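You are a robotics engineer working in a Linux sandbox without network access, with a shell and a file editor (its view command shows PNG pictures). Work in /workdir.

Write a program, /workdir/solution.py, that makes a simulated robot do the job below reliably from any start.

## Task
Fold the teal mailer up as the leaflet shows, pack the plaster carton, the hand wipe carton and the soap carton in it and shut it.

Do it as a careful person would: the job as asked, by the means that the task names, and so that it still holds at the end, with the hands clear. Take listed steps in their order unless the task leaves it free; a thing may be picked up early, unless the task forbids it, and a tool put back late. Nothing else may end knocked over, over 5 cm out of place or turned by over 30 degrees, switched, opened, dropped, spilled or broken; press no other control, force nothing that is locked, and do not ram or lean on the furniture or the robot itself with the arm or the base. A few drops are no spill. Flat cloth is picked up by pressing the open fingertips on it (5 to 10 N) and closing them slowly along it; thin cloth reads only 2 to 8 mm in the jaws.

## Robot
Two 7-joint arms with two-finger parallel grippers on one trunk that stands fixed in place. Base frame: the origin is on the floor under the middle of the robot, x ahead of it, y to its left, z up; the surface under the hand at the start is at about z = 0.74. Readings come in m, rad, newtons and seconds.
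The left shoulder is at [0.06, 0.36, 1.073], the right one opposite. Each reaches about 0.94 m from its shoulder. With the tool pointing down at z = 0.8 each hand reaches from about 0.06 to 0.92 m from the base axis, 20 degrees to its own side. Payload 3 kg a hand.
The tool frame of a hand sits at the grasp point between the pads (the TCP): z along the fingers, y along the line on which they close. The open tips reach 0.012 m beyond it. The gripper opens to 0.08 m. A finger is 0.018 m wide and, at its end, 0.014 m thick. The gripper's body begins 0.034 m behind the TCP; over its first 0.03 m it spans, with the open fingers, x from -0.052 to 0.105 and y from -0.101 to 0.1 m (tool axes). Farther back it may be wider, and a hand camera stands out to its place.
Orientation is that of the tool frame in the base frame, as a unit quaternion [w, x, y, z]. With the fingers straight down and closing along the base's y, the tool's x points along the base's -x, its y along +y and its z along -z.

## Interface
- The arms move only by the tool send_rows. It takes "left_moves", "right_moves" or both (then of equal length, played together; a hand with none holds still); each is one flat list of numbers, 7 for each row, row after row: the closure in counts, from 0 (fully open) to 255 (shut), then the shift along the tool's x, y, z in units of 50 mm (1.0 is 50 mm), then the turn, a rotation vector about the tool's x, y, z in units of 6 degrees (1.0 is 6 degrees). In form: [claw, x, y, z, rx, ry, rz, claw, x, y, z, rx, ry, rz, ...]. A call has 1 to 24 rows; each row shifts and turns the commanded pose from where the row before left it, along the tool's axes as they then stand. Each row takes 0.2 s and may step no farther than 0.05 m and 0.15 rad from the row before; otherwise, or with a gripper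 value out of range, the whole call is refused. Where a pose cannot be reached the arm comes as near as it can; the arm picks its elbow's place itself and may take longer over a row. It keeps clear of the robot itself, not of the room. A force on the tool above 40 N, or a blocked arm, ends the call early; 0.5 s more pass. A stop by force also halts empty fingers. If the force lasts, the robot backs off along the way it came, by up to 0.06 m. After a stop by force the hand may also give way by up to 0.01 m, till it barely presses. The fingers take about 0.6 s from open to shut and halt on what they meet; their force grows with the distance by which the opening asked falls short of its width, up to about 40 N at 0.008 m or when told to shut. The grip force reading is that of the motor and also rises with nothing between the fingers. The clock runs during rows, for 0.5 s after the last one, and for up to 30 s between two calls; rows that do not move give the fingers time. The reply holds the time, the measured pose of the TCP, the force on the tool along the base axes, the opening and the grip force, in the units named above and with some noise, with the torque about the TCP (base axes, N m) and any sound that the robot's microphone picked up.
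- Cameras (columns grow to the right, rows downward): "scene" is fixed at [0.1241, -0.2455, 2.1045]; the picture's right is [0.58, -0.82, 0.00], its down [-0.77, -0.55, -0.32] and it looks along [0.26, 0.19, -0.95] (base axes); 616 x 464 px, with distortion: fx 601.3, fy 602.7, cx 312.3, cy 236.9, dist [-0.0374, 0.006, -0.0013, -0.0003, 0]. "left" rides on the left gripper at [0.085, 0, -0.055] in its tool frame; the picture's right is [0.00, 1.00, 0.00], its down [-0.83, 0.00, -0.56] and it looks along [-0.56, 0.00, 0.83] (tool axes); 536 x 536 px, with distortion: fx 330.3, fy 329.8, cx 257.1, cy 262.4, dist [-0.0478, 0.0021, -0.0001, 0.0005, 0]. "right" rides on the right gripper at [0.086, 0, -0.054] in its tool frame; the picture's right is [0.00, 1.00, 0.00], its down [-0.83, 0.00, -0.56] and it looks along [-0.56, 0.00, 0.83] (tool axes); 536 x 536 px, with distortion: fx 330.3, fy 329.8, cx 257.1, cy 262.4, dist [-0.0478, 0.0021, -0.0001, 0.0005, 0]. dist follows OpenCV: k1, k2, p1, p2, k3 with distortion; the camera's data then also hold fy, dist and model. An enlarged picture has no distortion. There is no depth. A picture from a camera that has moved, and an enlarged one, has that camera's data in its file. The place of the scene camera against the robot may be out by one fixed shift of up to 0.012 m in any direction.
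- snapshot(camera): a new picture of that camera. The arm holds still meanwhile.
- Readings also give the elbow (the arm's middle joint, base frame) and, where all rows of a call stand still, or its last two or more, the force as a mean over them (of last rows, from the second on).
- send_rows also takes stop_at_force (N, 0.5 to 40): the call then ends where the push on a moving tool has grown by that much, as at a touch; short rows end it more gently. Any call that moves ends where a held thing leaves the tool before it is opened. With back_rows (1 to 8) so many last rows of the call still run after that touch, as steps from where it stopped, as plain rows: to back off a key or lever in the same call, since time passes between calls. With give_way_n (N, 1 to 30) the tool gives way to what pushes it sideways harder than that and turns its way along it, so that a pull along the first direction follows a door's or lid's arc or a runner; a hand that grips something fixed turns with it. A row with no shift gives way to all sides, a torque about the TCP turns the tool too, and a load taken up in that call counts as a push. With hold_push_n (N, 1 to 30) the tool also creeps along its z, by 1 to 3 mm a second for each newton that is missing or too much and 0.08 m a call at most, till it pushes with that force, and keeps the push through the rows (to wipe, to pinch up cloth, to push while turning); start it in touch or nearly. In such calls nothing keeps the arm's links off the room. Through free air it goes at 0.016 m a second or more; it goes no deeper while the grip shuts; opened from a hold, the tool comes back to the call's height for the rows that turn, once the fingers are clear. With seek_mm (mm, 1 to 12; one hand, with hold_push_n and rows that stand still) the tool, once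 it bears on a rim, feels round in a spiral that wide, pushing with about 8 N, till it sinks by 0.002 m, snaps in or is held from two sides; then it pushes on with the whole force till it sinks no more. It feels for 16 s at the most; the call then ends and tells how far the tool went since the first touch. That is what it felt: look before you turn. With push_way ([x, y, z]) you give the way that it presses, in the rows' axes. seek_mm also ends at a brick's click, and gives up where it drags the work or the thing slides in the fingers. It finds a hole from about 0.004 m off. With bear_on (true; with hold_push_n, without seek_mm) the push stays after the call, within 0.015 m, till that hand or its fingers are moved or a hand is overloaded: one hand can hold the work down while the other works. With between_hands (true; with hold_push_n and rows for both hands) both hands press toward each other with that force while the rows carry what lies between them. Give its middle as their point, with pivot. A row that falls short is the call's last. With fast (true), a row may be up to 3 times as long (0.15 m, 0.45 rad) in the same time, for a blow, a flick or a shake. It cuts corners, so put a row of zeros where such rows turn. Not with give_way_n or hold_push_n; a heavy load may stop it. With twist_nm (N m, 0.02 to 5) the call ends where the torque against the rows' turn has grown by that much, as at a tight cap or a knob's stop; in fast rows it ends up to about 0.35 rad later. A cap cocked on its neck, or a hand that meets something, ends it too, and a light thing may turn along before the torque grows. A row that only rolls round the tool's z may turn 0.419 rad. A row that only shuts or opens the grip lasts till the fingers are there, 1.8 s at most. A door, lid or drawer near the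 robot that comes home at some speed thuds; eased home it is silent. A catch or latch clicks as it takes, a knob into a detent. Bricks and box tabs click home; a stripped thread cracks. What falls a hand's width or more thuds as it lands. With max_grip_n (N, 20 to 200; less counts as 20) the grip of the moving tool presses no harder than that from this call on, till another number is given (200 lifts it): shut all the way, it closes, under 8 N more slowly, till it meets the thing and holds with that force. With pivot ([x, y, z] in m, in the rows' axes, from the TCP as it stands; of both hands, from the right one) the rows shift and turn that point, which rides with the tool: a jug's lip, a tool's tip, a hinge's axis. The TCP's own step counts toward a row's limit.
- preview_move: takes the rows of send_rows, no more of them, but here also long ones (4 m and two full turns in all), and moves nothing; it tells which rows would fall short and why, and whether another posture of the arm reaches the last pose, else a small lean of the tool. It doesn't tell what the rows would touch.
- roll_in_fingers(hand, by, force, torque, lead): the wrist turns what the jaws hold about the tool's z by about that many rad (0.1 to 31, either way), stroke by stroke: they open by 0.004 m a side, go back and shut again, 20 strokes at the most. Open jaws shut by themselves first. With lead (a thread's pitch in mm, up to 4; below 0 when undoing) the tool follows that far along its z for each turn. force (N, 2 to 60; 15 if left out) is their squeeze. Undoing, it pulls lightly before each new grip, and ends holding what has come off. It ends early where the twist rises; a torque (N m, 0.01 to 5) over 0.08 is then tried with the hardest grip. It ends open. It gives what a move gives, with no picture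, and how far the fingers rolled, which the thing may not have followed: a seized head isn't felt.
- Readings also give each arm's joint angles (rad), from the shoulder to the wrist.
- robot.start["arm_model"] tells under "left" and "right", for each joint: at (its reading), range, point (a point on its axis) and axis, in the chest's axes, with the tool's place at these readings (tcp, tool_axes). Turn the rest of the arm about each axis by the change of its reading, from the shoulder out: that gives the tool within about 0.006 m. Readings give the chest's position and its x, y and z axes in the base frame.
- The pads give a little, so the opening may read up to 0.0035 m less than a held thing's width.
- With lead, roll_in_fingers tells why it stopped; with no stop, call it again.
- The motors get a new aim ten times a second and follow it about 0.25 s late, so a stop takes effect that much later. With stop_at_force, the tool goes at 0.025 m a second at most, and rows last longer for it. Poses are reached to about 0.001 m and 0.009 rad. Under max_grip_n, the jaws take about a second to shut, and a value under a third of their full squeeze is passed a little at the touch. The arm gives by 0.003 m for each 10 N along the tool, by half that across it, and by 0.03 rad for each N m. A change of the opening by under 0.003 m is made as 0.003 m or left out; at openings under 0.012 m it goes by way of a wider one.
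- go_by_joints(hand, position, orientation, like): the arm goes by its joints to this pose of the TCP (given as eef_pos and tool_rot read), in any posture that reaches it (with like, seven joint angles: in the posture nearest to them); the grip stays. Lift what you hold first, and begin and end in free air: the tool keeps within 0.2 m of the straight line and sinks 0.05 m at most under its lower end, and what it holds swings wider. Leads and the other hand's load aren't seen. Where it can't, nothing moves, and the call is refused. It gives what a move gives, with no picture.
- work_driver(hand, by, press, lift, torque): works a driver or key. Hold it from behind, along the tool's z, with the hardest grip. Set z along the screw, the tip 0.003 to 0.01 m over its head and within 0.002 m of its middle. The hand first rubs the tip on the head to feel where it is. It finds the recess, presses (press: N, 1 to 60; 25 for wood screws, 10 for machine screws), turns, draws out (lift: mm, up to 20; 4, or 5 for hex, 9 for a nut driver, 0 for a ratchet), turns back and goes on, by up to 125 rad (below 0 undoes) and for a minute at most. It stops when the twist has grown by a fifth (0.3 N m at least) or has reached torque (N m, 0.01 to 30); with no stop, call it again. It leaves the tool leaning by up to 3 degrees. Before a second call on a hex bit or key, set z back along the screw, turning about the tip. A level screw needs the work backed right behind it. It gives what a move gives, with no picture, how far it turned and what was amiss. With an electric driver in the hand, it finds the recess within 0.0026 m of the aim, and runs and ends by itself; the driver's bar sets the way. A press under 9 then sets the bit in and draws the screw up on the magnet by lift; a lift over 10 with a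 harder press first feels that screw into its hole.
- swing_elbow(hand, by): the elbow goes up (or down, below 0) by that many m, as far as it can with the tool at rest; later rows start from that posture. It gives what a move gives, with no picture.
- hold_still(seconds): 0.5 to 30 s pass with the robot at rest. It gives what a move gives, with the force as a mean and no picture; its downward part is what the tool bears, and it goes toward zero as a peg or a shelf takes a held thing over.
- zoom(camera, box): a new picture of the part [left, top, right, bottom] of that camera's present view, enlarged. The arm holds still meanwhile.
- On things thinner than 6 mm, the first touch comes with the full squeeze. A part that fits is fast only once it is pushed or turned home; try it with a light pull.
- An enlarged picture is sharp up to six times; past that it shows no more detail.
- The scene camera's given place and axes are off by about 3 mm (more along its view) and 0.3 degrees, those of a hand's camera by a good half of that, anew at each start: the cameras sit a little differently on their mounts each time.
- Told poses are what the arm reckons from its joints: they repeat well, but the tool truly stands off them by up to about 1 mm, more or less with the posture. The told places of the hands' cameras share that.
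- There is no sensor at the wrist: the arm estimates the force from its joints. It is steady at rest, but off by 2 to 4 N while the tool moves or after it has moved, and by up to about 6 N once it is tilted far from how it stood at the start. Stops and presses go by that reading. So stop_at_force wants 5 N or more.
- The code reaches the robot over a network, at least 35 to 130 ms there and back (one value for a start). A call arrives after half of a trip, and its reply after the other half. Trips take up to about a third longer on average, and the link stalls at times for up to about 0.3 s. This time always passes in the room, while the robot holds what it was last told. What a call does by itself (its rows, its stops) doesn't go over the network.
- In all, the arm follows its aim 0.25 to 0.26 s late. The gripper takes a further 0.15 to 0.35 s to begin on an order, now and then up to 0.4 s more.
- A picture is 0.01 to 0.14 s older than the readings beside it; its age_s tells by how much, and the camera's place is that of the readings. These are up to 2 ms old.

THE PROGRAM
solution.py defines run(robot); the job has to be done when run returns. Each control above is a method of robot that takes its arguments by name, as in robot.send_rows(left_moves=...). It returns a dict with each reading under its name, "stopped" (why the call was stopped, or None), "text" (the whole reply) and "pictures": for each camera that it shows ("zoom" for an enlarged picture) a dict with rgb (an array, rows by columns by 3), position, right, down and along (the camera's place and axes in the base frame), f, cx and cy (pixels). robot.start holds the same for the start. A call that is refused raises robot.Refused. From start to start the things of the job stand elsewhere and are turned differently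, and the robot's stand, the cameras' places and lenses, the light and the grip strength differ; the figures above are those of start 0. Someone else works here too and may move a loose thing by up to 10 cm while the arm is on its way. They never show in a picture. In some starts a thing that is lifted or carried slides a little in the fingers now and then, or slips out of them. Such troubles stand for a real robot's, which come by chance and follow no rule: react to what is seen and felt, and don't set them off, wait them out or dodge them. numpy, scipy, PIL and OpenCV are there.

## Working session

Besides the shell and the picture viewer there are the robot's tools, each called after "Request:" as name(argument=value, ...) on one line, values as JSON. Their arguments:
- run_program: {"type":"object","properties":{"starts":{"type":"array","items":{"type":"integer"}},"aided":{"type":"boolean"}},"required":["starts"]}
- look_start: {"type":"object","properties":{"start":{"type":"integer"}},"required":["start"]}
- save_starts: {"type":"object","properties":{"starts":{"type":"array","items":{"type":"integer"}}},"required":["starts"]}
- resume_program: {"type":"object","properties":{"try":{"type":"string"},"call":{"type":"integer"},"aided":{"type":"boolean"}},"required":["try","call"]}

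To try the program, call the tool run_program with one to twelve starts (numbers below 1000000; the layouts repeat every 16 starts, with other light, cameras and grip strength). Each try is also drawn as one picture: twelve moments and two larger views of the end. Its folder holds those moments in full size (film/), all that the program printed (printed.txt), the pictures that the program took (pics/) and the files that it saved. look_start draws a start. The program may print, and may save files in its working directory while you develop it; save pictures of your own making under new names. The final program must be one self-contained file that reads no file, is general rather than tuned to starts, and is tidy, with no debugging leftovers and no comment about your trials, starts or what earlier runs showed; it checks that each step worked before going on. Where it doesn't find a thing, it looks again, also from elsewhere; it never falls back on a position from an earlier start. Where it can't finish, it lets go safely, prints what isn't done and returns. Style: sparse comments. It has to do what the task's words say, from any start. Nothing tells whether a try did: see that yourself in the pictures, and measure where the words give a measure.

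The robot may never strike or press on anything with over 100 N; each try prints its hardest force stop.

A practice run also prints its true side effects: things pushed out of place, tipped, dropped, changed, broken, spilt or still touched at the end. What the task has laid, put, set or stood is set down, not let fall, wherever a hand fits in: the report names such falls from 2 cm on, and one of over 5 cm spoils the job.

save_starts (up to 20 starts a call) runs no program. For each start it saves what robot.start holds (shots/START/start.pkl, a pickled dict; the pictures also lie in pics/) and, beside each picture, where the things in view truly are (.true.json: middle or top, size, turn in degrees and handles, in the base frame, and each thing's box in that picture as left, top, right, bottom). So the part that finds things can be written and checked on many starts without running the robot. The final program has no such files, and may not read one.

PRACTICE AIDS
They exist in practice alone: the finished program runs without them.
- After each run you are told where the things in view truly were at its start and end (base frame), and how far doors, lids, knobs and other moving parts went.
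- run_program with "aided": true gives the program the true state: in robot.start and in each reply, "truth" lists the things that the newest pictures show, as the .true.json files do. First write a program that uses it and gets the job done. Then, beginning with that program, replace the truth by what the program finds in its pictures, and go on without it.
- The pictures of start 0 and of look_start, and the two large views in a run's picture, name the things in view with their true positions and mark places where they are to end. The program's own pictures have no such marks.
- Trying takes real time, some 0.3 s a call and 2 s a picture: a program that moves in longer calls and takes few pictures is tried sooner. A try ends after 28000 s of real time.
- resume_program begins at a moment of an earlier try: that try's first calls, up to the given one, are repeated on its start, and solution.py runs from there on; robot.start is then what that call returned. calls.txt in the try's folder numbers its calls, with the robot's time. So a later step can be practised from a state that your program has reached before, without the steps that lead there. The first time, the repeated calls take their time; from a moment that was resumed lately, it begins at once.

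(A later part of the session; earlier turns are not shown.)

```bash
cd /workdir; ls; wc -l src/*.py; ls runs | tail -8
```

```text
data
dev
pics
runs
shots
solution.py
src
start0
tmp
tools_montage.py
  228 src/a_base.py
  374 src/b_vision.py
  136 src/c_poses.py
  556 src/d_job.py
    1 src/r_state.py
   14 src/s1.py
   14 src/x_exp.py
   69 src/z_dev.py
 1392 total
072_start0
073_start13
074_start13
075_start13
076_start13
077_start0
077_start5
077_start9
```

```bash
cd /workdir; cat src/a_base.py
```

```text
"""Fold the teal mailer up, pack the three cartons in it and shut it.

Lengths are in mm and angles in degrees; heights count from the table. The mailer's frame has
its origin under the middle of its floor, x along the box and y toward the lid. Side +1 or -1
is the one at +x or -x.
"""
import cv2
import numpy as np
from scipy.optimize import least_squares
from scipy.spatial.transform import Rotation

TABLE = np.array([0.0, 0.0, 740.0])
HANDS = {'left': 1, 'right': -1}
TIP = np.array([9.0, 14.0, 12.3])  # half sizes of the shut fingertips and their reach past the TCP
TRAVEL = 270.0
ELBOW_OUT = [-1.5, 0.8, 1.8, 2.4, -0.9, 1.05, 0.9]


class Snag(Exception):
    """A move did not go as planned; the step may be tried again."""


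class GiveUp(Exception):
    """A step cannot be finished."""


def sin(a):
    return np.sin(np.radians(a))


def cos(a):
    return np.cos(np.radians(a))


def wrap(a, period=360):
    return (a + period / 2) % period - period / 2


def rx(a):
    return np.array([[1, 0, 0], [0, cos(a), -sin(a)], [0, sin(a), cos(a)]])


def ry(a):
    return np.array([[cos(a), 0, sin(a)], [0, 1, 0], [-sin(a), 0, cos(a)]])


def rz(a):
    return np.array([[cos(a), -sin(a), 0], [sin(a), cos(a), 0], [0, 0, 1]])


def tool(along, camera):
    """Tool axes with the fingers along one direction and the camera toward another."""
    z = np.array(along, float) / np.linalg.norm(along)
    x = np.array(camera, float) - z * np.dot(camera, z)
    x /= np.linalg.norm(x)
    return np.column_stack([x, np.cross(z, x), z])


def upright(azimuth):
    return tool((0, 0, -1), (cos(azimuth), sin(azimuth), 0))


def raised(pose, by):
    return pose[0] + [0, 0, by], pose[1]


def at_height(pose, z):
    return np.array([pose[0][0], pose[0][1], z]), pose[1]


def halfway(start, end):
    """The pose between two others. The wrists cannot roll the cameras past straight ahead."""
    low, high = sorted((start[1], end[1]), key=lambda axes: axes[2, 2])
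    a, b = (np.degrees(np.arctan2(axes[1, 0] + axes[0, 1], axes[0, 0] - axes[1, 1])) % 360 for axes in (low, high))
    half = Rotation.from_rotvec(Rotation.from_matrix(high.T @ low).as_rotvec() / 2).as_matrix()
    return (start[0] + end[0]) / 2, high @ (rz((b - a) / 2) if abs(b - a) > 140 else half)


class Frame:
    """A place and heading on the table."""

    def __init__(self, x, y, yaw):
        self.origin, self.yaw, self.axes = np.array([x, y, 0.0]), float(yaw), rz(yaw)

    def point(self, p):
        return self.origin + np.asarray(p, float) @ self.axes.T

    def local(self, p):
        return (np.asarray(p, float) - self.origin) @ self.axes

    def pose(self, p, axes):
        return self.point(p), self.axes @ axes

    def sub(self, x, y, turn=0):
        return Frame(*self.point((x, y, 0))[:2], self.yaw + turn)

    def toward(self, other, part):
        xy = self.origin + part * (other.origin - self.origin)
        return Frame(xy[0], xy[1], self.yaw + part * wrap(other.yaw - self.yaw))


class Arms:
    """Moves the hands along lists of poses and keeps track of what they were told."""

    def __init__(self, robot):
        self.robot, self.reply, self.clicked = robot, robot.start, False
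        self.told = {hand: self.pose(hand) for hand in HANDS}
        self.jaws = {hand: self.opening(hand) for hand in HANDS}

    def pose(self, hand):
        w, x, y, z = self.reply[hand + '_tool_rot']
        return 1000 * np.array(self.reply[hand + '_eef_pos']) - TABLE, Rotation.from_quat([x, y, z, w]).as_matrix()

    def force(self, hand):
        return np.array(self.reply[hand + '_contact_force'])

    def opening(self, hand):
        return 1000 * self.reply[hand + '_opening']

    def take(self, reply):
        self.reply = reply
        self.clicked |= any('heard' in line and 'click' in line for line in reply['text'].splitlines())

    def dwell(self, seconds):
        self.take(self.robot.hold_still(seconds=seconds))

    def rows(self, ways, step):
        """Cut the hands' ways into rows, so that they pass their poses together."""
        ways = {hand: [self.told[hand]] + ([way] if isinstance(way, tuple) else way) for hand, way in ways.items()}
        rows = {hand: [] for hand in ways}
        for leg in range(1, max(map(len, ways.values()))):
            legs = {}
            for hand, way in ways.items():
                (p, axes), (q, goal) = way[min(leg, len(way)) - 1], way[min(leg, len(way) - 1)]
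                legs[hand] = p, axes, q - p, Rotation.from_matrix(axes.T @ goal).as_rotvec()
            n = int(max(max(np.linalg.norm(shift) / step, np.linalg.norm(turn) / 0.14)
                        for _, _, shift, turn in legs.values()) - 1e-6) + 1
            for hand, (p, axes, shift, turn) in legs.items():
                rows[hand] += [(p + shift * k / n, axes @ Rotation.from_rotvec(turn * k / n).as_matrix())
                               for k in range(1, n + 1)]
        return rows

    def send(self, ways, **options):
        for hand, way in ways.items():
            (p, axes), numbers = self.told[hand], []
            for q, goal in way:
                turn = Rotation.from_matrix(axes.T @ goal).as_rotvec(degrees=True)
                numbers += [np.clip(255 * (1 - self.jaws[hand] / 80), 0, 255), *(axes.T @ (q - p) / 50), *(turn / 6)]
                p, axes = q, goal
            self.told[hand], options[hand + '_moves'] = (p, axes), [float(n) for n in numbers]
        self.take(self.robot.send_rows(**options))
        why = self.reply['stopped']
        short = [hand for hand in ways if hand + ' hand out of reach' in self.reply['text']]
        for hand in HANDS:
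            if hand in short or why and (hand in ways or 'limit' in why):
                self.told[hand] = self.pose(hand)
        if short:
            raise Snag('the %s hand fell short' % short[0])
        return why

    def move(self, ways, step=45, jaws=None, wait=0, retries=3, **options):
        """Play a pose or a list of poses for each hand in ways, taking up again after a force stop."""
        ways = self.rows(ways, step)
        for hand, way in ways.items():
            way += way[-1:] * wait
            length = len(way)
            if jaws is not None:
                self.jaws[hand] = jaws[hand] if isinstance(jaws, dict) else jaws
        row = 0
        while row < length:
            idle = {hand: pose for hand, pose in self.told.items() if hand not in ways}
            why = self.send({hand: way[row:row + 24] for hand, way in ways.items()}, **options)
            if not why:
                row += 24
                continue
            retries -= 1
            if 'limit' not in why or retries < 0:
                raise Snag(why)
            row = max(0, row + int(why.split('row ')[1].split()[0]) - 3)
            for hand, pose in idle.items():
                if np.linalg.norm(pose[0] - self.told[hand][0]) > 2:
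                    self.move({hand: pose}, step=1.5, retries=retries)
            self.move({hand: way[row] for hand, way in ways.items()}, step=3, retries=retries)

    def hop(self, goals, jaws=None):
        """Go up, then set the jaws while going across, then go down."""
        if any(self.told[hand][0][2] < TRAVEL - 1 for hand in goals):
            self.move({hand: at_height(self.told[hand], max(TRAVEL, self.told[hand][0][2])) for hand in goals})
        for hand in goals:
            if np.linalg.norm(self.told[hand][0] - self.pose(hand)[0]) > 2.5:
                self.told[hand] = self.pose(hand)
        tops = {hand: at_height(goal, max(TRAVEL, goal[0][2])) for hand, goal in goals.items()}
        self.move({hand: [halfway(self.told[hand], top), top, goals[hand]] for hand, top in tops.items()}, jaws=jaws)

    def unfold(self, hand, pose):
        """Reach a pose by the joints, with the elbow out to the side."""
        x, y, z, w = Rotation.from_matrix(pose[1]).as_quat().tolist()
        self.take(self.robot.go_by_joints(hand=hand, position=((pose[0] + TABLE) / 1000).tolist(),
                                          orientation=[w, x, y, z], like=ELBOW_OUT))
        self.told[hand] = pose

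    def elbows_out(self, hands=HANDS):
        """The forearms meet when the elbows stand straight up."""
        for hand in hands:
            p, axes = self.pose(hand)
            shoulder = np.array([60, 360 * HANDS[hand], 1073]) - TABLE
            line = p - 207 * axes[:, 2] - shoulder
            line /= np.linalg.norm(line)
            elbow = 1000 * np.array(self.reply[hand + '_elbow']) - TABLE - shoulder
            elbow -= line * (elbow @ line)
            top = np.linalg.norm(elbow) * np.sqrt(1 - line[2] ** 2)
            if elbow[2] > top * cos(36):
                self.take(self.robot.swing_elbow(hand=hand, by=float(top * cos(50) - elbow[2]) / 1000))

    def let_go(self):
        """Open what is pinched, draw each hand back along its fingers and lift it."""
        for hand in HANDS:
            p, axes = self.told[hand]
            if p[2] > TRAVEL - 20:
                continue
            width = self.opening(hand)
            back = (p - 110 * axes[:, 2], axes)
            for way, options in (((p, axes), dict(jaws=min(80, width + 24) if width > 1.5 else 0, wait=3)),
                                 (back, dict(step=15)), (at_height(back, max(TRAVEL, back[0][2])), {})):
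                try:
                    self.move({hand: way}, retries=1, **options)
                except Snag as snag:
                    print('while letting go:', snag)
```

```bash
cd /workdir; cat src/c_poses.py
```

```text
# Fingers are held a little askew wherever they press, so that they touch with one corner.
PLUMB = upright(-90)
HOLDING = rz(8) @ ry(5) @ rx(-31) @ upright(90)
BACKING = rz(4) @ ry(2) @ rx(-28) @ upright(90)
LEADING_CORNER = TIP * [-1, 1, 1]
LID_HINGE = np.array([0, 60, 59.5])


def corner(frame, point, axes, toward=(0, 0, -1)):
    """The pose that puts at point the corner of the shut fingertips that reaches farthest along toward."""
    signs = np.append(np.sign(np.array(toward) @ axes[:, :2] + 1e-9), 1)
    return frame.pose(point - axes @ (signs * TIP), axes)


def pusher(crease, y, z, lean=0):
    """Shut fingers outside a flap, their leading corner at y, z. The flap lies along -y of crease."""
    axes = rz(-4) @ ry(-2) @ rx(lean - 2) @ PLUMB
    return crease.pose((0, y, z) - axes @ LEADING_CORNER, axes)


def on_face(crease, angle, radius, lean):
    return pusher(crease, -radius * cos(angle) - 1.5 * sin(angle), 1.5 + radius * sin(angle) - 1.5 * cos(angle), lean)


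def behind_flap(crease, length, angle, lap=12):
    """Leaning fingers that carry a flap's edge while it is low and push on its face once it is steep."""
    lean = np.interp(angle, [70, 120], [28, 32])
    if angle >= 90 - lean:
        return on_face(crease, angle, length - lap, lean)
    y = -length * cos(angle) - 1.5 * sin(angle) + lap * sin(lean)
    z = 1.5 + length * sin(angle) - 1.5 * cos(angle) - lap * cos(lean)
    return pusher(crease, y, max(z, 1.5 + 18 * sin(lean)), lean)


def on_tuck(box, hinge, slope, x, out=36, lean=0):
    """Jaws across the tuck flap, which starts at hinge (y, z) and rises at slope."""
    axes = rx(slope - 90) @ ry(lean) @ upright(180)
    return box.pose((x, hinge[0] + out * cos(slope), hinge[1] + out * sin(slope)), axes)


def on_front(box, side, angle, lift=0, out=40, aside=1):
    """Jaws across the front wall, set and leaning away from the side that is worked on."""
    axes = rx(90 - angle) @ ry(-side * 20 * aside) @ upright(90 + 90 * side)
    return box.pose((-side * (10 + 40 * aside), -59 - out * cos(angle), 1.5 + out * sin(angle) + lift), axes)


def behind_ear(box, side, wall, wall_angle, angle):
    """Shut fingers on the outer face of an ear; wall is -1 for the front and 1 for the back, under the wing."""
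    early = np.interp(angle, [30, 110], [1, 0]) * (wall > 0)
    axes = rx(22 + 8 * early) @ ry(side * (20 + 8 * early)) @ PLUMB if wall > 0 else ry(side * 18) @ PLUMB
    wall_angle += 6 * np.clip(angle / 30, 0, 1) * (wall_angle < 82)
    up = np.array([0, wall * cos(wall_angle), sin(wall_angle)])
    inward, outward = np.array([0, -wall * sin(wall_angle), cos(wall_angle)]), np.array([side, 0, 0])
    along, normal = outward * cos(angle) + inward * sin(angle), inward * cos(angle) - outward * sin(angle)
    x, y, z = normal @ axes
    standoff = 1.5 + 9 * abs(x) + 15 * abs(y) + max(0, -19 * z)
    tip = np.array([side * 97.3, wall * 59, 1.5]) + 34 * up + (36 + 6 * early) * along - standoff * normal
    return box.pose(tip - TIP[2] * axes[:, 2], axes)


def astride_side(box, side, inside, z, jaws, lean=0):
    """Jaws across a side wall, the leading edge of the inner fingertip that far inside its crease."""
    offset = ry(side * lean) @ [-side * (jaws / 2 + TIP[1]), 0, -TIP[2]]
    return box.pose((side * (100.7 - inside), 0, z) - offset, ry(side * lean) @ PLUMB)


def behind_side(box, side, outer, roll, jaws):
    """The inner finger on the outside of a side flap that stands at outer and is curled by roll."""
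    slope = outer + roll
    reach, lap = (62, 15) if slope < 90 else (48, 0)
    inside = min(3, roll / 3) - 61 * cos(outer) - reach * cos(slope)
    z = 61 * sin(outer) + reach * sin(slope) - lap
    return astride_side(box, side, inside, z, jaws, np.interp(slope, [90, 135], [20, 0]))


def round_curl(box, side, outer):
    """Leaning jaws round a side flap that is curled already, the outer finger on its outer wall."""
    return astride_side(box, side, 38 - 44 * cos(outer), 24.5 + 44 * sin(outer), 32, 30)


def at_wing(box, side, outside, ahead, jaws=46, slope=90):
    """Level jaws pointing in from the side; the front finger's tip is outside the wing's crease and ahead of the lid."""
    up, forward = np.array([0, cos(slope), sin(slope)]), np.array([0, -sin(slope), cos(slope)])
    place = np.array([side * (89.5 + outside + TIP[2]), 61.6, 59.4]) + 66 * up + (ahead - jaws / 2) * forward
    return box.pose(place, tool((-side, 0, 0), up))


def behind_lid(box, slope, gap=0):
    normal = np.array([0, sin(slope), -cos(slope)])
    return corner(box, LID_HINGE + (0, 100 * cos(slope), 100 * sin(slope)) + (1.5 + gap) * normal, BACKING, -normal)


def tuck_spot(slope, tuck, radius, gap=0):
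    """Where (y, z) a fingertip touches the outside of the tuck flap, with the lid at slope."""
    way = slope + tuck
    gap += 1.5 + max(0, 14 * sin(208 - way))
    return LID_HINGE[1:] + (114.6 * cos(slope) + radius * cos(way) + gap * sin(way),
                            114.6 * sin(slope) + radius * sin(way) - gap * cos(way))


def over_lid(box, spot, jaws, finger=-1, lean=28):
    """Open jaws leaning to the front, the inner corner of the front (-1) or the rear (1) fingertip at spot."""
    along, across = np.array([0, sin(lean), -cos(lean)]), np.array([0, cos(lean), sin(lean)])
    return box.pose((0, *spot) - finger * jaws / 2 * across - TIP[2] * along, rz(3) @ tool(along, (-1, 0, 0)))


def in_nook(blank, pair, side, gap, z, turn=45):
    """Upright fingers, corner first, in one of two opposite nooks of the flat blank between an ear and a side flap."""
    x, y = np.array([153, 56.5]) + TIP[:2].sum() * cos(45) + gap
    return blank.pose((side * x, -side * pair * y, z), upright(turn))


def plan_drags(blank, goal):
    """Lists of places to drag the blank along, each with the pair of nooks that keeps the arms apart."""
    drags, hub = [], goal.sub(0, 55).origin
    while len(drags) < 4:
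        want = wrap(goal.yaw - blank.yaw)
        lines = {pair: (blank.yaw - 23 * pair) % 180 for pair in SIDES}
        turns = {pair: np.clip(want, 19 - line, 161 - line) for pair, line in lines.items() if 16 < line < 164}
        pair = min(turns, key=lambda pair: abs(want - turns[pair]))
        turn, start = turns[pair], blank.sub(0, 55)
        stops = [start] + [Frame(500, hub[1], blank.yaw + turn * part) for part in (0, 1) if abs(want) > 15]
        stops += [goal.sub(0, 55)] * int(abs(want - turn) < 1)
        places = [a.toward(b, part).sub(0, -55) for a, b in zip(stops, stops[1:]) for part in np.linspace(
            0, 1, 2 + int(np.linalg.norm(b.origin - a.origin) / 20 + abs(wrap(b.yaw - a.yaw)) / 6))[1:]]
        drags.append((pair, [blank] + places))
        if abs(want - turn) < 1:
            break
        blank = places[-1]
    return drags


def clearance(points, name, carton):
    """How far a carton lies from the nearest of some points."""
    beyond = np.abs(carton.local(points)[:, :2]) - np.array(CARTONS[name][:2]) / 2
    return np.linalg.norm(np.maximum(beyond, 0), axis=1).min()
```

```bash
cd /workdir; sed -n 1,330p src/d_job.py
```

```text
WORKER = {1: 'right', -1: 'left'}
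SIDE_NAMES = {1: 'right', -1: 'left'}
# name: (x in the box where it is lowered, x where it is let go, height of the TCP there)
PACKING = {'plaster carton': (-41, -41, 27.5), 'hand wipe carton': (13, -11, 35), 'soap carton': (40, 40, 35)}
GRIP_HEIGHT = 20
EAR_FOLDED = 76


class Job:
    def __init__(self, robot):
        self.robot, self.arms = robot, Arms(robot)
        self.move, self.hop = self.arms.move, self.arms.hop
        self.mounts = {hand: np.zeros(6) for hand in HANDS}
        self.mailer, self.cartons, self.span, self.last_look = Mailer(Frame(540, -60, 0)), {}, None, []

    @property
    def box(self):
        return self.mailer.frame

    @property
    def fold(self):
        return self.mailer.fold

    def view(self, hand):
        return View(self.robot.snapshot(camera=hand)['pictures'][hand], hand, self.mounts[hand])

    def views(self, poses):
        self.reach(poses, jaws=80)
        return [self.view(hand) for hand in poses]

    def survey_poses(self, shift=0):
        return {hand: (np.array([540 - abs(shift), shift - 60 + 287 * s, 330]), rx(19 * s) @ upright(90 * s))
                for hand, s in HANDS.items()}

    def look_poses(self, turn=0):
        points = self.mailer.rims()
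        x, y, z = (points.min(axis=0) + points.max(axis=0)) / 2
        return {hand: (np.array([min(x, 570) + 140 * cos(100 + turn), y + 140 * s * sin(100 + turn), 270 + 0.6 * z]),
                       upright((100 + turn) * s)) for hand, s in HANDS.items()}

    def rest_pose(self, hand):
        return np.array([450, self.box.origin[1] + 400 * HANDS[hand], 300]), upright(100 * HANDS[hand])

    def reach(self, goals, jaws=0):
        """Bring hands to their work and the other one out of the way; if the arms meet, part them first."""
        goals = {hand: goals.get(hand) or self.rest_pose(hand) for hand in HANDS}
        try:
            self.hop(goals, jaws)
        except Snag:
            self.hop({hand: self.rest_pose(hand) for hand in HANDS})
            self.arms.elbows_out()
            self.hop(goals, jaws)
        self.arms.elbows_out()

    def look(self):
        for turn in (0, 25):
            self.last_look = self.views(self.look_poses(turn))
            mailer = locate(self.mailer, self.last_look)
            if mailer is None:
                self.mailer = search(self.mailer, self.views(self.survey_poses(turn)))
                continue
            moved, self.mailer = np.linalg.norm(mailer.frame.origin - self.box.origin), mailer
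            if moved < 50 or turn:
                return
        raise GiveUp('finding the mailer')

    def achieve(self, what, done, action, tries=3):
        """Do a step, look, and do it again until it is seen to have worked."""
        while not done():
            tries -= 1
            if tries < 0:
                raise GiveUp(what)
            try:
                action()
            except Snag as snag:
                print('%s: %s' % (what, snag))
                self.arms.let_go()
            self.look()

    def lies_at(self, place, within=15):
        return np.linalg.norm(self.box.origin - place.origin) < within and abs(wrap(self.box.yaw - place.yaw)) < 5

    def get_bearings(self):
        """Find the work area, the blank and the cartons, and calibrate the cameras on the blank."""
        for hand, pose in self.survey_poses().items():
            self.arms.unfold(hand, pose)
        for shift in (0, 60, -60):
            views = self.views(self.survey_poses(shift))
            self.span = table_end(views[1], -1), table_end(views[0], 1)
            self.mailer = search(self.mailer, views)
            if None not in self.span and agreement(refine(self.mailer, views), views) > 0.6:
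                break
        else:
            raise GiveUp('finding the mailer')
        x, y, _ = self.box.point((0, 55, 0))
        views += self.views({hand: (np.array([min(x, 570) - 90, y + 190 * s, 300]), upright(180))
                             for hand, s in HANDS.items()})
        views += self.views(self.look_poses())
        self.mailer, self.mounts = calibrate(shuffle(self.mailer, views, (4, 2)), views)
        if agreement(self.mailer, views) < 0.6:
            raise GiveUp('finding the mailer')
        self.cartons = {name: self.find(name, views) for name in CARTONS}

    def find(self, name, views=()):
        place, miss = find_carton(name, views, self.span)
        for shift in (0, -90, 90):
            if miss < 6:
                break
            place, miss = find_carton(name, self.views(self.survey_poses(shift)), self.span)
        if place is None:
            raise GiveUp('finding the ' + name)
        return place

    def pick(self, name):
        """Take a carton across its width, looking again from just above it. Returns the hand."""
        place = self.cartons.pop(name, None) or self.find(name)
        hand = 'left' if place.origin[1] > self.box.origin[1] else 'right'

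        def above(z):
            middle = 180 - 15 * HANDS[hand]
            return place.point((0, 0, z)), upright(middle + wrap(place.yaw - middle, 180))

        self.reach({hand: above(130)}, jaws=80)
        for look in range(5):
            seen, miss = find_carton(name, [self.view(hand)], self.span)
            if seen is None or look == 4:
                raise Snag('the %s is not where it was seen' % name)
            moved, place = np.linalg.norm(seen.origin - place.origin), seen
            if moved < 6 and miss < 3 and look:
                break
            self.move({hand: above(85)})
        self.move({hand: above(36)})
        self.move({hand: above(GRIP_HEIGHT)}, step=5, retries=0, stop_at_force=12)
        self.move({hand: above(GRIP_HEIGHT)}, jaws=0, wait=3)
        if abs(self.arms.opening(hand) + 1.5 - CARTONS[name][1]) > 4:
            raise Snag('the %s is not held across its width' % name)
        self.move({hand: above(48)}, step=15)
        return hand

    def park(self, name, place):
        hand = self.pick(name)
        spot = place.point((0, 0, 0)), upright(place.yaw)
        self.move({hand: at_height(spot, 48)}, step=30)
        self.move({hand: at_height(spot, GRIP_HEIGHT + 1)}, step=7)
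        self.move({hand: at_height(spot, GRIP_HEIGHT + 1)}, jaws=80, wait=3)
        self.move({hand: at_height(spot, 90)})
        self.cartons[name] = self.find(name, [self.view(hand)])

    def working_room(self, flat, upright_place):
        """Points on the table that the mailer or a fingertip will pass over."""
        blank = PATTERN.point[::2]
        blank = np.vstack([blank, blank * 0.6, blank * 0.25])
        room = [flat.point(np.vstack([blank, [(0, 325, 0), (50, 320, 0), (22, -165, 0)]]))]
        for pair, places in plan_drags(self.box, flat):
            room += [place.point(blank) for place in places]
            room += [[in_nook(place, pair, side, 15, 0)[0] for side in SIDES] for place in (places[0], places[-1])]
        room += [flat.toward(upright_place, part).point(blank[blank[:, 1] < 130]) for part in np.linspace(0, 1, 9)]
        room += [upright_place.point([(side * x, y, 0) for side in SIDES for x in (245, 280) for y in (-50, -20)])]
        return np.vstack(room)

    def make_room(self, room):
        """Set the cartons that lie in the way aside."""
        for name in list(CARTONS) * 3:
            here = self.cartons[name]
            if clearance(room, name, here) > 15:
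                continue
            others = np.array([place.point((x, 0, 0)) for other, place in self.cartons.items() if other != name
                               for x in (-25, 0, 25)])

            def cost(spot):
                lack = max(0, 35 - clearance(room, name, spot)) + max(0, 62 - clearance(others, name, spot))
                return 30 * lack + np.linalg.norm(spot.origin - here.origin)

            left = here.origin[1] > self.box.origin[1]
            ys = self.span[1] - np.arange(32, 200, 15) if left else self.span[0] + np.arange(42, 200, 15)
            spot = min((Frame(x, y, 180) for x in range(430, 700, 20) for y in ys), key=cost)
            try:
                self.park(name, spot)
            except Snag as snag:
                print('setting the %s aside: %s' % (name, snag))
                self.arms.let_go()
                self.cartons[name] = self.find(name)

    def drag_blank(self, goal):
        """Carry the flat blank between a fingertip of each hand, just clear of the table."""
        pair, places = plan_drags(self.box, goal)[0]
        sides = dict(zip(HANDS, sorted(SIDES, key=lambda side: -in_nook(self.box, pair, side, 0, 0)[0][1])))
        yaw = self.box.yaw + sum(wrap(b.yaw - a.yaw) for a, b in zip(places, places[1:])) / 2
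        turns = {hand: 45 + 90 * round((azimuth - yaw - 45) / 90) for hand, azimuth in zip(HANDS, (135, 205))}
        lift = dict.fromkeys(HANDS, 13.5)

        def ways(*stops):
            return {hand: [in_nook(place, pair, sides[hand], gap, lift[hand] + z, turns[hand])
                           for place, gap, z in stops] for hand in HANDS}

        self.reach({hand: way[0] for hand, way in ways((self.box, 8, 50)).items()})
        self.move(ways((self.box, 8, 7)))
        self.move(ways((self.box, 8, 0), (self.box, 5, 0)), step=2)
        for hand in HANDS:
            lift[hand] += 13.5 - self.arms.pose(hand)[0][2]
        self.move(ways((self.box, 2, 0), *[(place, 2, 0) for place in places]))
        self.move(ways((places[-1], 7, 1), (places[-1], 7, 90)))
        self.mailer.frame = places[-1]

    def press(self, hand, frame, x, y, axes, force):
        """Hold the card down with a fingertip; the arm gives by about 1 mm for 2.7 N."""
        self.move({hand: corner(frame, (x, y, 7), axes)})
        idle, z = self.arms.force(hand)[2], 3 - force / 2.8
        for _ in range(3):
            self.move({hand: corner(frame, (x, y, z), axes)}, step=2)
            lack = force - self.arms.force(hand)[2] + idle
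            if lack < 2.5:
                return
            z -= lack / 2.6

    def felt(self, hand, crease):
        p, axes = self.arms.pose(hand)
        return crease.local(p + axes @ LEADING_CORNER)

    def overfold(self, hand, crease, length, start, top, dwell):
        """Card springs back by about half, and less when it is held a while."""
        self.move({hand: [behind_flap(crease, length, a) for a in (*np.arange(start, top - 10, 9), top - 10,
                                                                   top - 6, top - 3, top)]})
        if dwell:
            self.arms.dwell(dwell)
        self.move({hand: [behind_flap(crease, length, a) for a in range(top - 10, 50, -12)]
                   + [pusher(crease, -length, 45, 28)]})

    def raise_tuck(self):
        """Prise the tuck flap up by its edge; it is the handle for the long walls."""
        crease, length, bite = self.box.sub(0, 231.6, 180), 52, 6.5
        if self.fold['tuck'] > 16:
            self.reach({'left': pusher(crease, -90, 110, 28), 'right': corner(crease, (0, 56, 110), HOLDING)})
            self.press('right', crease, 0, 56, HOLDING, 16)
            self.move({'left': pusher(crease, -72, 11, 28)})
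            self.overfold('left', crease, length, self.fold['tuck'] - 4, 120, 0)
            return self.fold.update(tuck=57)
        self.reach({'left': pusher(crease, -length - 30, 110), 'right': corner(crease, (0, 56, 110), HOLDING)})
        self.move({'left': [pusher(crease, -length - 8, 50), pusher(crease, -length - 5, 4)]})
        self.move({'left': pusher(crease, -length - 5, -1.5)}, step=2)
        table = self.felt('left', crease)[2]
        self.press('right', crease, 0, 56, HOLDING, 19)
        y = -length + bite + 1
        for _ in range(3):
            self.move({'left': pusher(crease, y, table)}, step=2)
            edge = self.felt('left', crease)[1]
            if y - edge > bite - 1:
                break
            y = edge + bite + 1
        crease = crease.sub(0, edge + length)

        def arc(angle, depth, lean=0):
            return pusher(crease, (depth - length) * cos(angle), table + (length - depth) * sin(angle), lean)

        # The edge slips off the finger at first, but keeps enough of a kink for a second bite.
        self.move({'left': [arc(a, bite) for a in np.linspace(0, 30, 9)[1:]]})
        self.move({'left': [arc(a, depth) for a, depth in zip(np.linspace(30, 9, 6), (bite, bite, bite, 3, 0, -4))]
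                   + [raised(arc(0, -5), 3)]})
        self.move({'left': [raised(arc(0, depth), 0.3) for depth in (-4, 5)]}, step=2)
        self.move({'left': [raised(arc(a, np.interp(a, [16, 40], [5, 13]), np.interp(a, [0, 16], [0, 28])), 0.3)
                            for a in (4, 8, 12, 16, 22, 30, 40, 50, 60)]})
        self.move({'right': raised(self.arms.told['right'], 2)}, step=2)
        self.overfold('left', crease, length, 68, 120, 0)
        self.fold.update(tuck=57)

    def tuck_hinge(self):
        """The y and z of the tuck flap's crease, and the flap's slope."""
        back, slope = self.fold['back'], self.fold['back'] + self.fold['lid']
        return ((59 + 58 * cos(back) + 114.6 * cos(slope), 1.5 + 58 * sin(back) + 114.6 * sin(slope)),
                slope + self.fold['tuck'])

    def hoist(self, spot, axes, crease, x, top, twist, low):
        """Hold the card down at spot and swing what lies beyond the crease up by the tuck flap, then down to low."""
        box, (hinge, slope) = self.box, self.tuck_hinge()
        slope, start = max(65, slope), np.degrees(np.arctan2(hinge[1] - 1.5, hinge[0] - crease))

        def swung(angle, out=36):
            place = crease + (231.3 - crease) * cos(angle), 1.5 + (231.3 - crease) * sin(angle)
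            return on_tuck(box, place, np.interp(angle, [start, top], [slope, twist]), x, out)

        self.reach({'left': on_tuck(box, hinge, slope, x, 120), 'right': corner(box, (*spot, 110), axes)},
                   jaws={'left': 36, 'right': 0})
        self.press('right', box, *spot, axes, 15.5)
        self.move({'left': on_tuck(box, hinge, slope, x)}, step=20)
        self.pinch('left')
        self.move({'left': [swung(a) for a in (*np.arange(start + 5, top, 5), *np.arange(top, low - 1, -5))]})
        self.move({'left': swung(low)}, jaws=50, wait=3)
        self.move({'left': swung(low, 110)})

    def pinch(self, hand):
        self.move({hand: self.arms.told[hand]}, jaws=0, wait=3)
        if self.arms.opening(hand) > 7:
            raise Snag('the %s hand holds more than the card' % hand)

    def crease_front(self):
        axes = rz(6) @ ry(3) @ rx(22) @ PLUMB
        self.hoist((0, -88), axes, -59, 30, 60, 110, 15)
        self.move({'right': corner(self.box, (0, -88, 3.5), axes)}, step=2)
        self.move({'right': corner(self.box, (0, -135, 60), axes)}, step=15)
        self.fold.update(front=18)

    def fold_front(self):
        crease = self.box.sub(22, -59)
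        self.reach({'right': pusher(crease, -90, 110, 28), 'left': corner(crease, (0, 72, 110), HOLDING)})
        self.press('left', crease, 0, 72, HOLDING, 16)
        self.move({'right': pusher(crease, -80, 30, 28)})
        self.move({'right': [pusher(crease, -75, 11, 28), behind_flap(crease, 58, 18)]}, step=15)
        self.overfold('right', crease, 58, 18, 148, 6)
        self.fold.update(front=83)

    def crease_back(self):
        self.hoist((-38, -26), rz(6) @ ry(3) @ rx(-3) @ PLUMB, 59, 50, 85, 105, 45)
        self.fold.update(back=35, lid=0, tuck=35)

    def fold_back(self):
        """Push the back wall over from under the lid."""
        crease, axes = self.box.sub(-36, 59, 180), rz(6) @ ry(3) @ rx(-3) @ PLUMB
        self.reach({'left': pusher(crease, -215, 45, 38), 'right': corner(self.box, (-38, -26, 110), axes)})
        self.press('right', self.box, -38, -26, axes, 16)
        self.move({'left': pusher(crease, -150, 45, 38)})
        self.move({'left': pusher(crease, -12, 50, 40)}, step=8)
        self.move({'left': [on_face(crease, a, 52, 42) for a in np.linspace(98, 139, 12)]})
        self.arms.dwell(6)
        self.move({'left': [on_face(crease, a, 52, 42) for a in range(133, 80, -12)] + [pusher(crease, -170, 45, 38)]},
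                  step=20)
        self.fold.update(back=68, lid=-27, tuck=33)

    def hold_front(self, side, worker=None, aside=1):
        """Pinch the front wall with the hand that does not work on this side; returns the hand and its poses."""
        hand, angle = WORKER[-side], self.fold['front']
```

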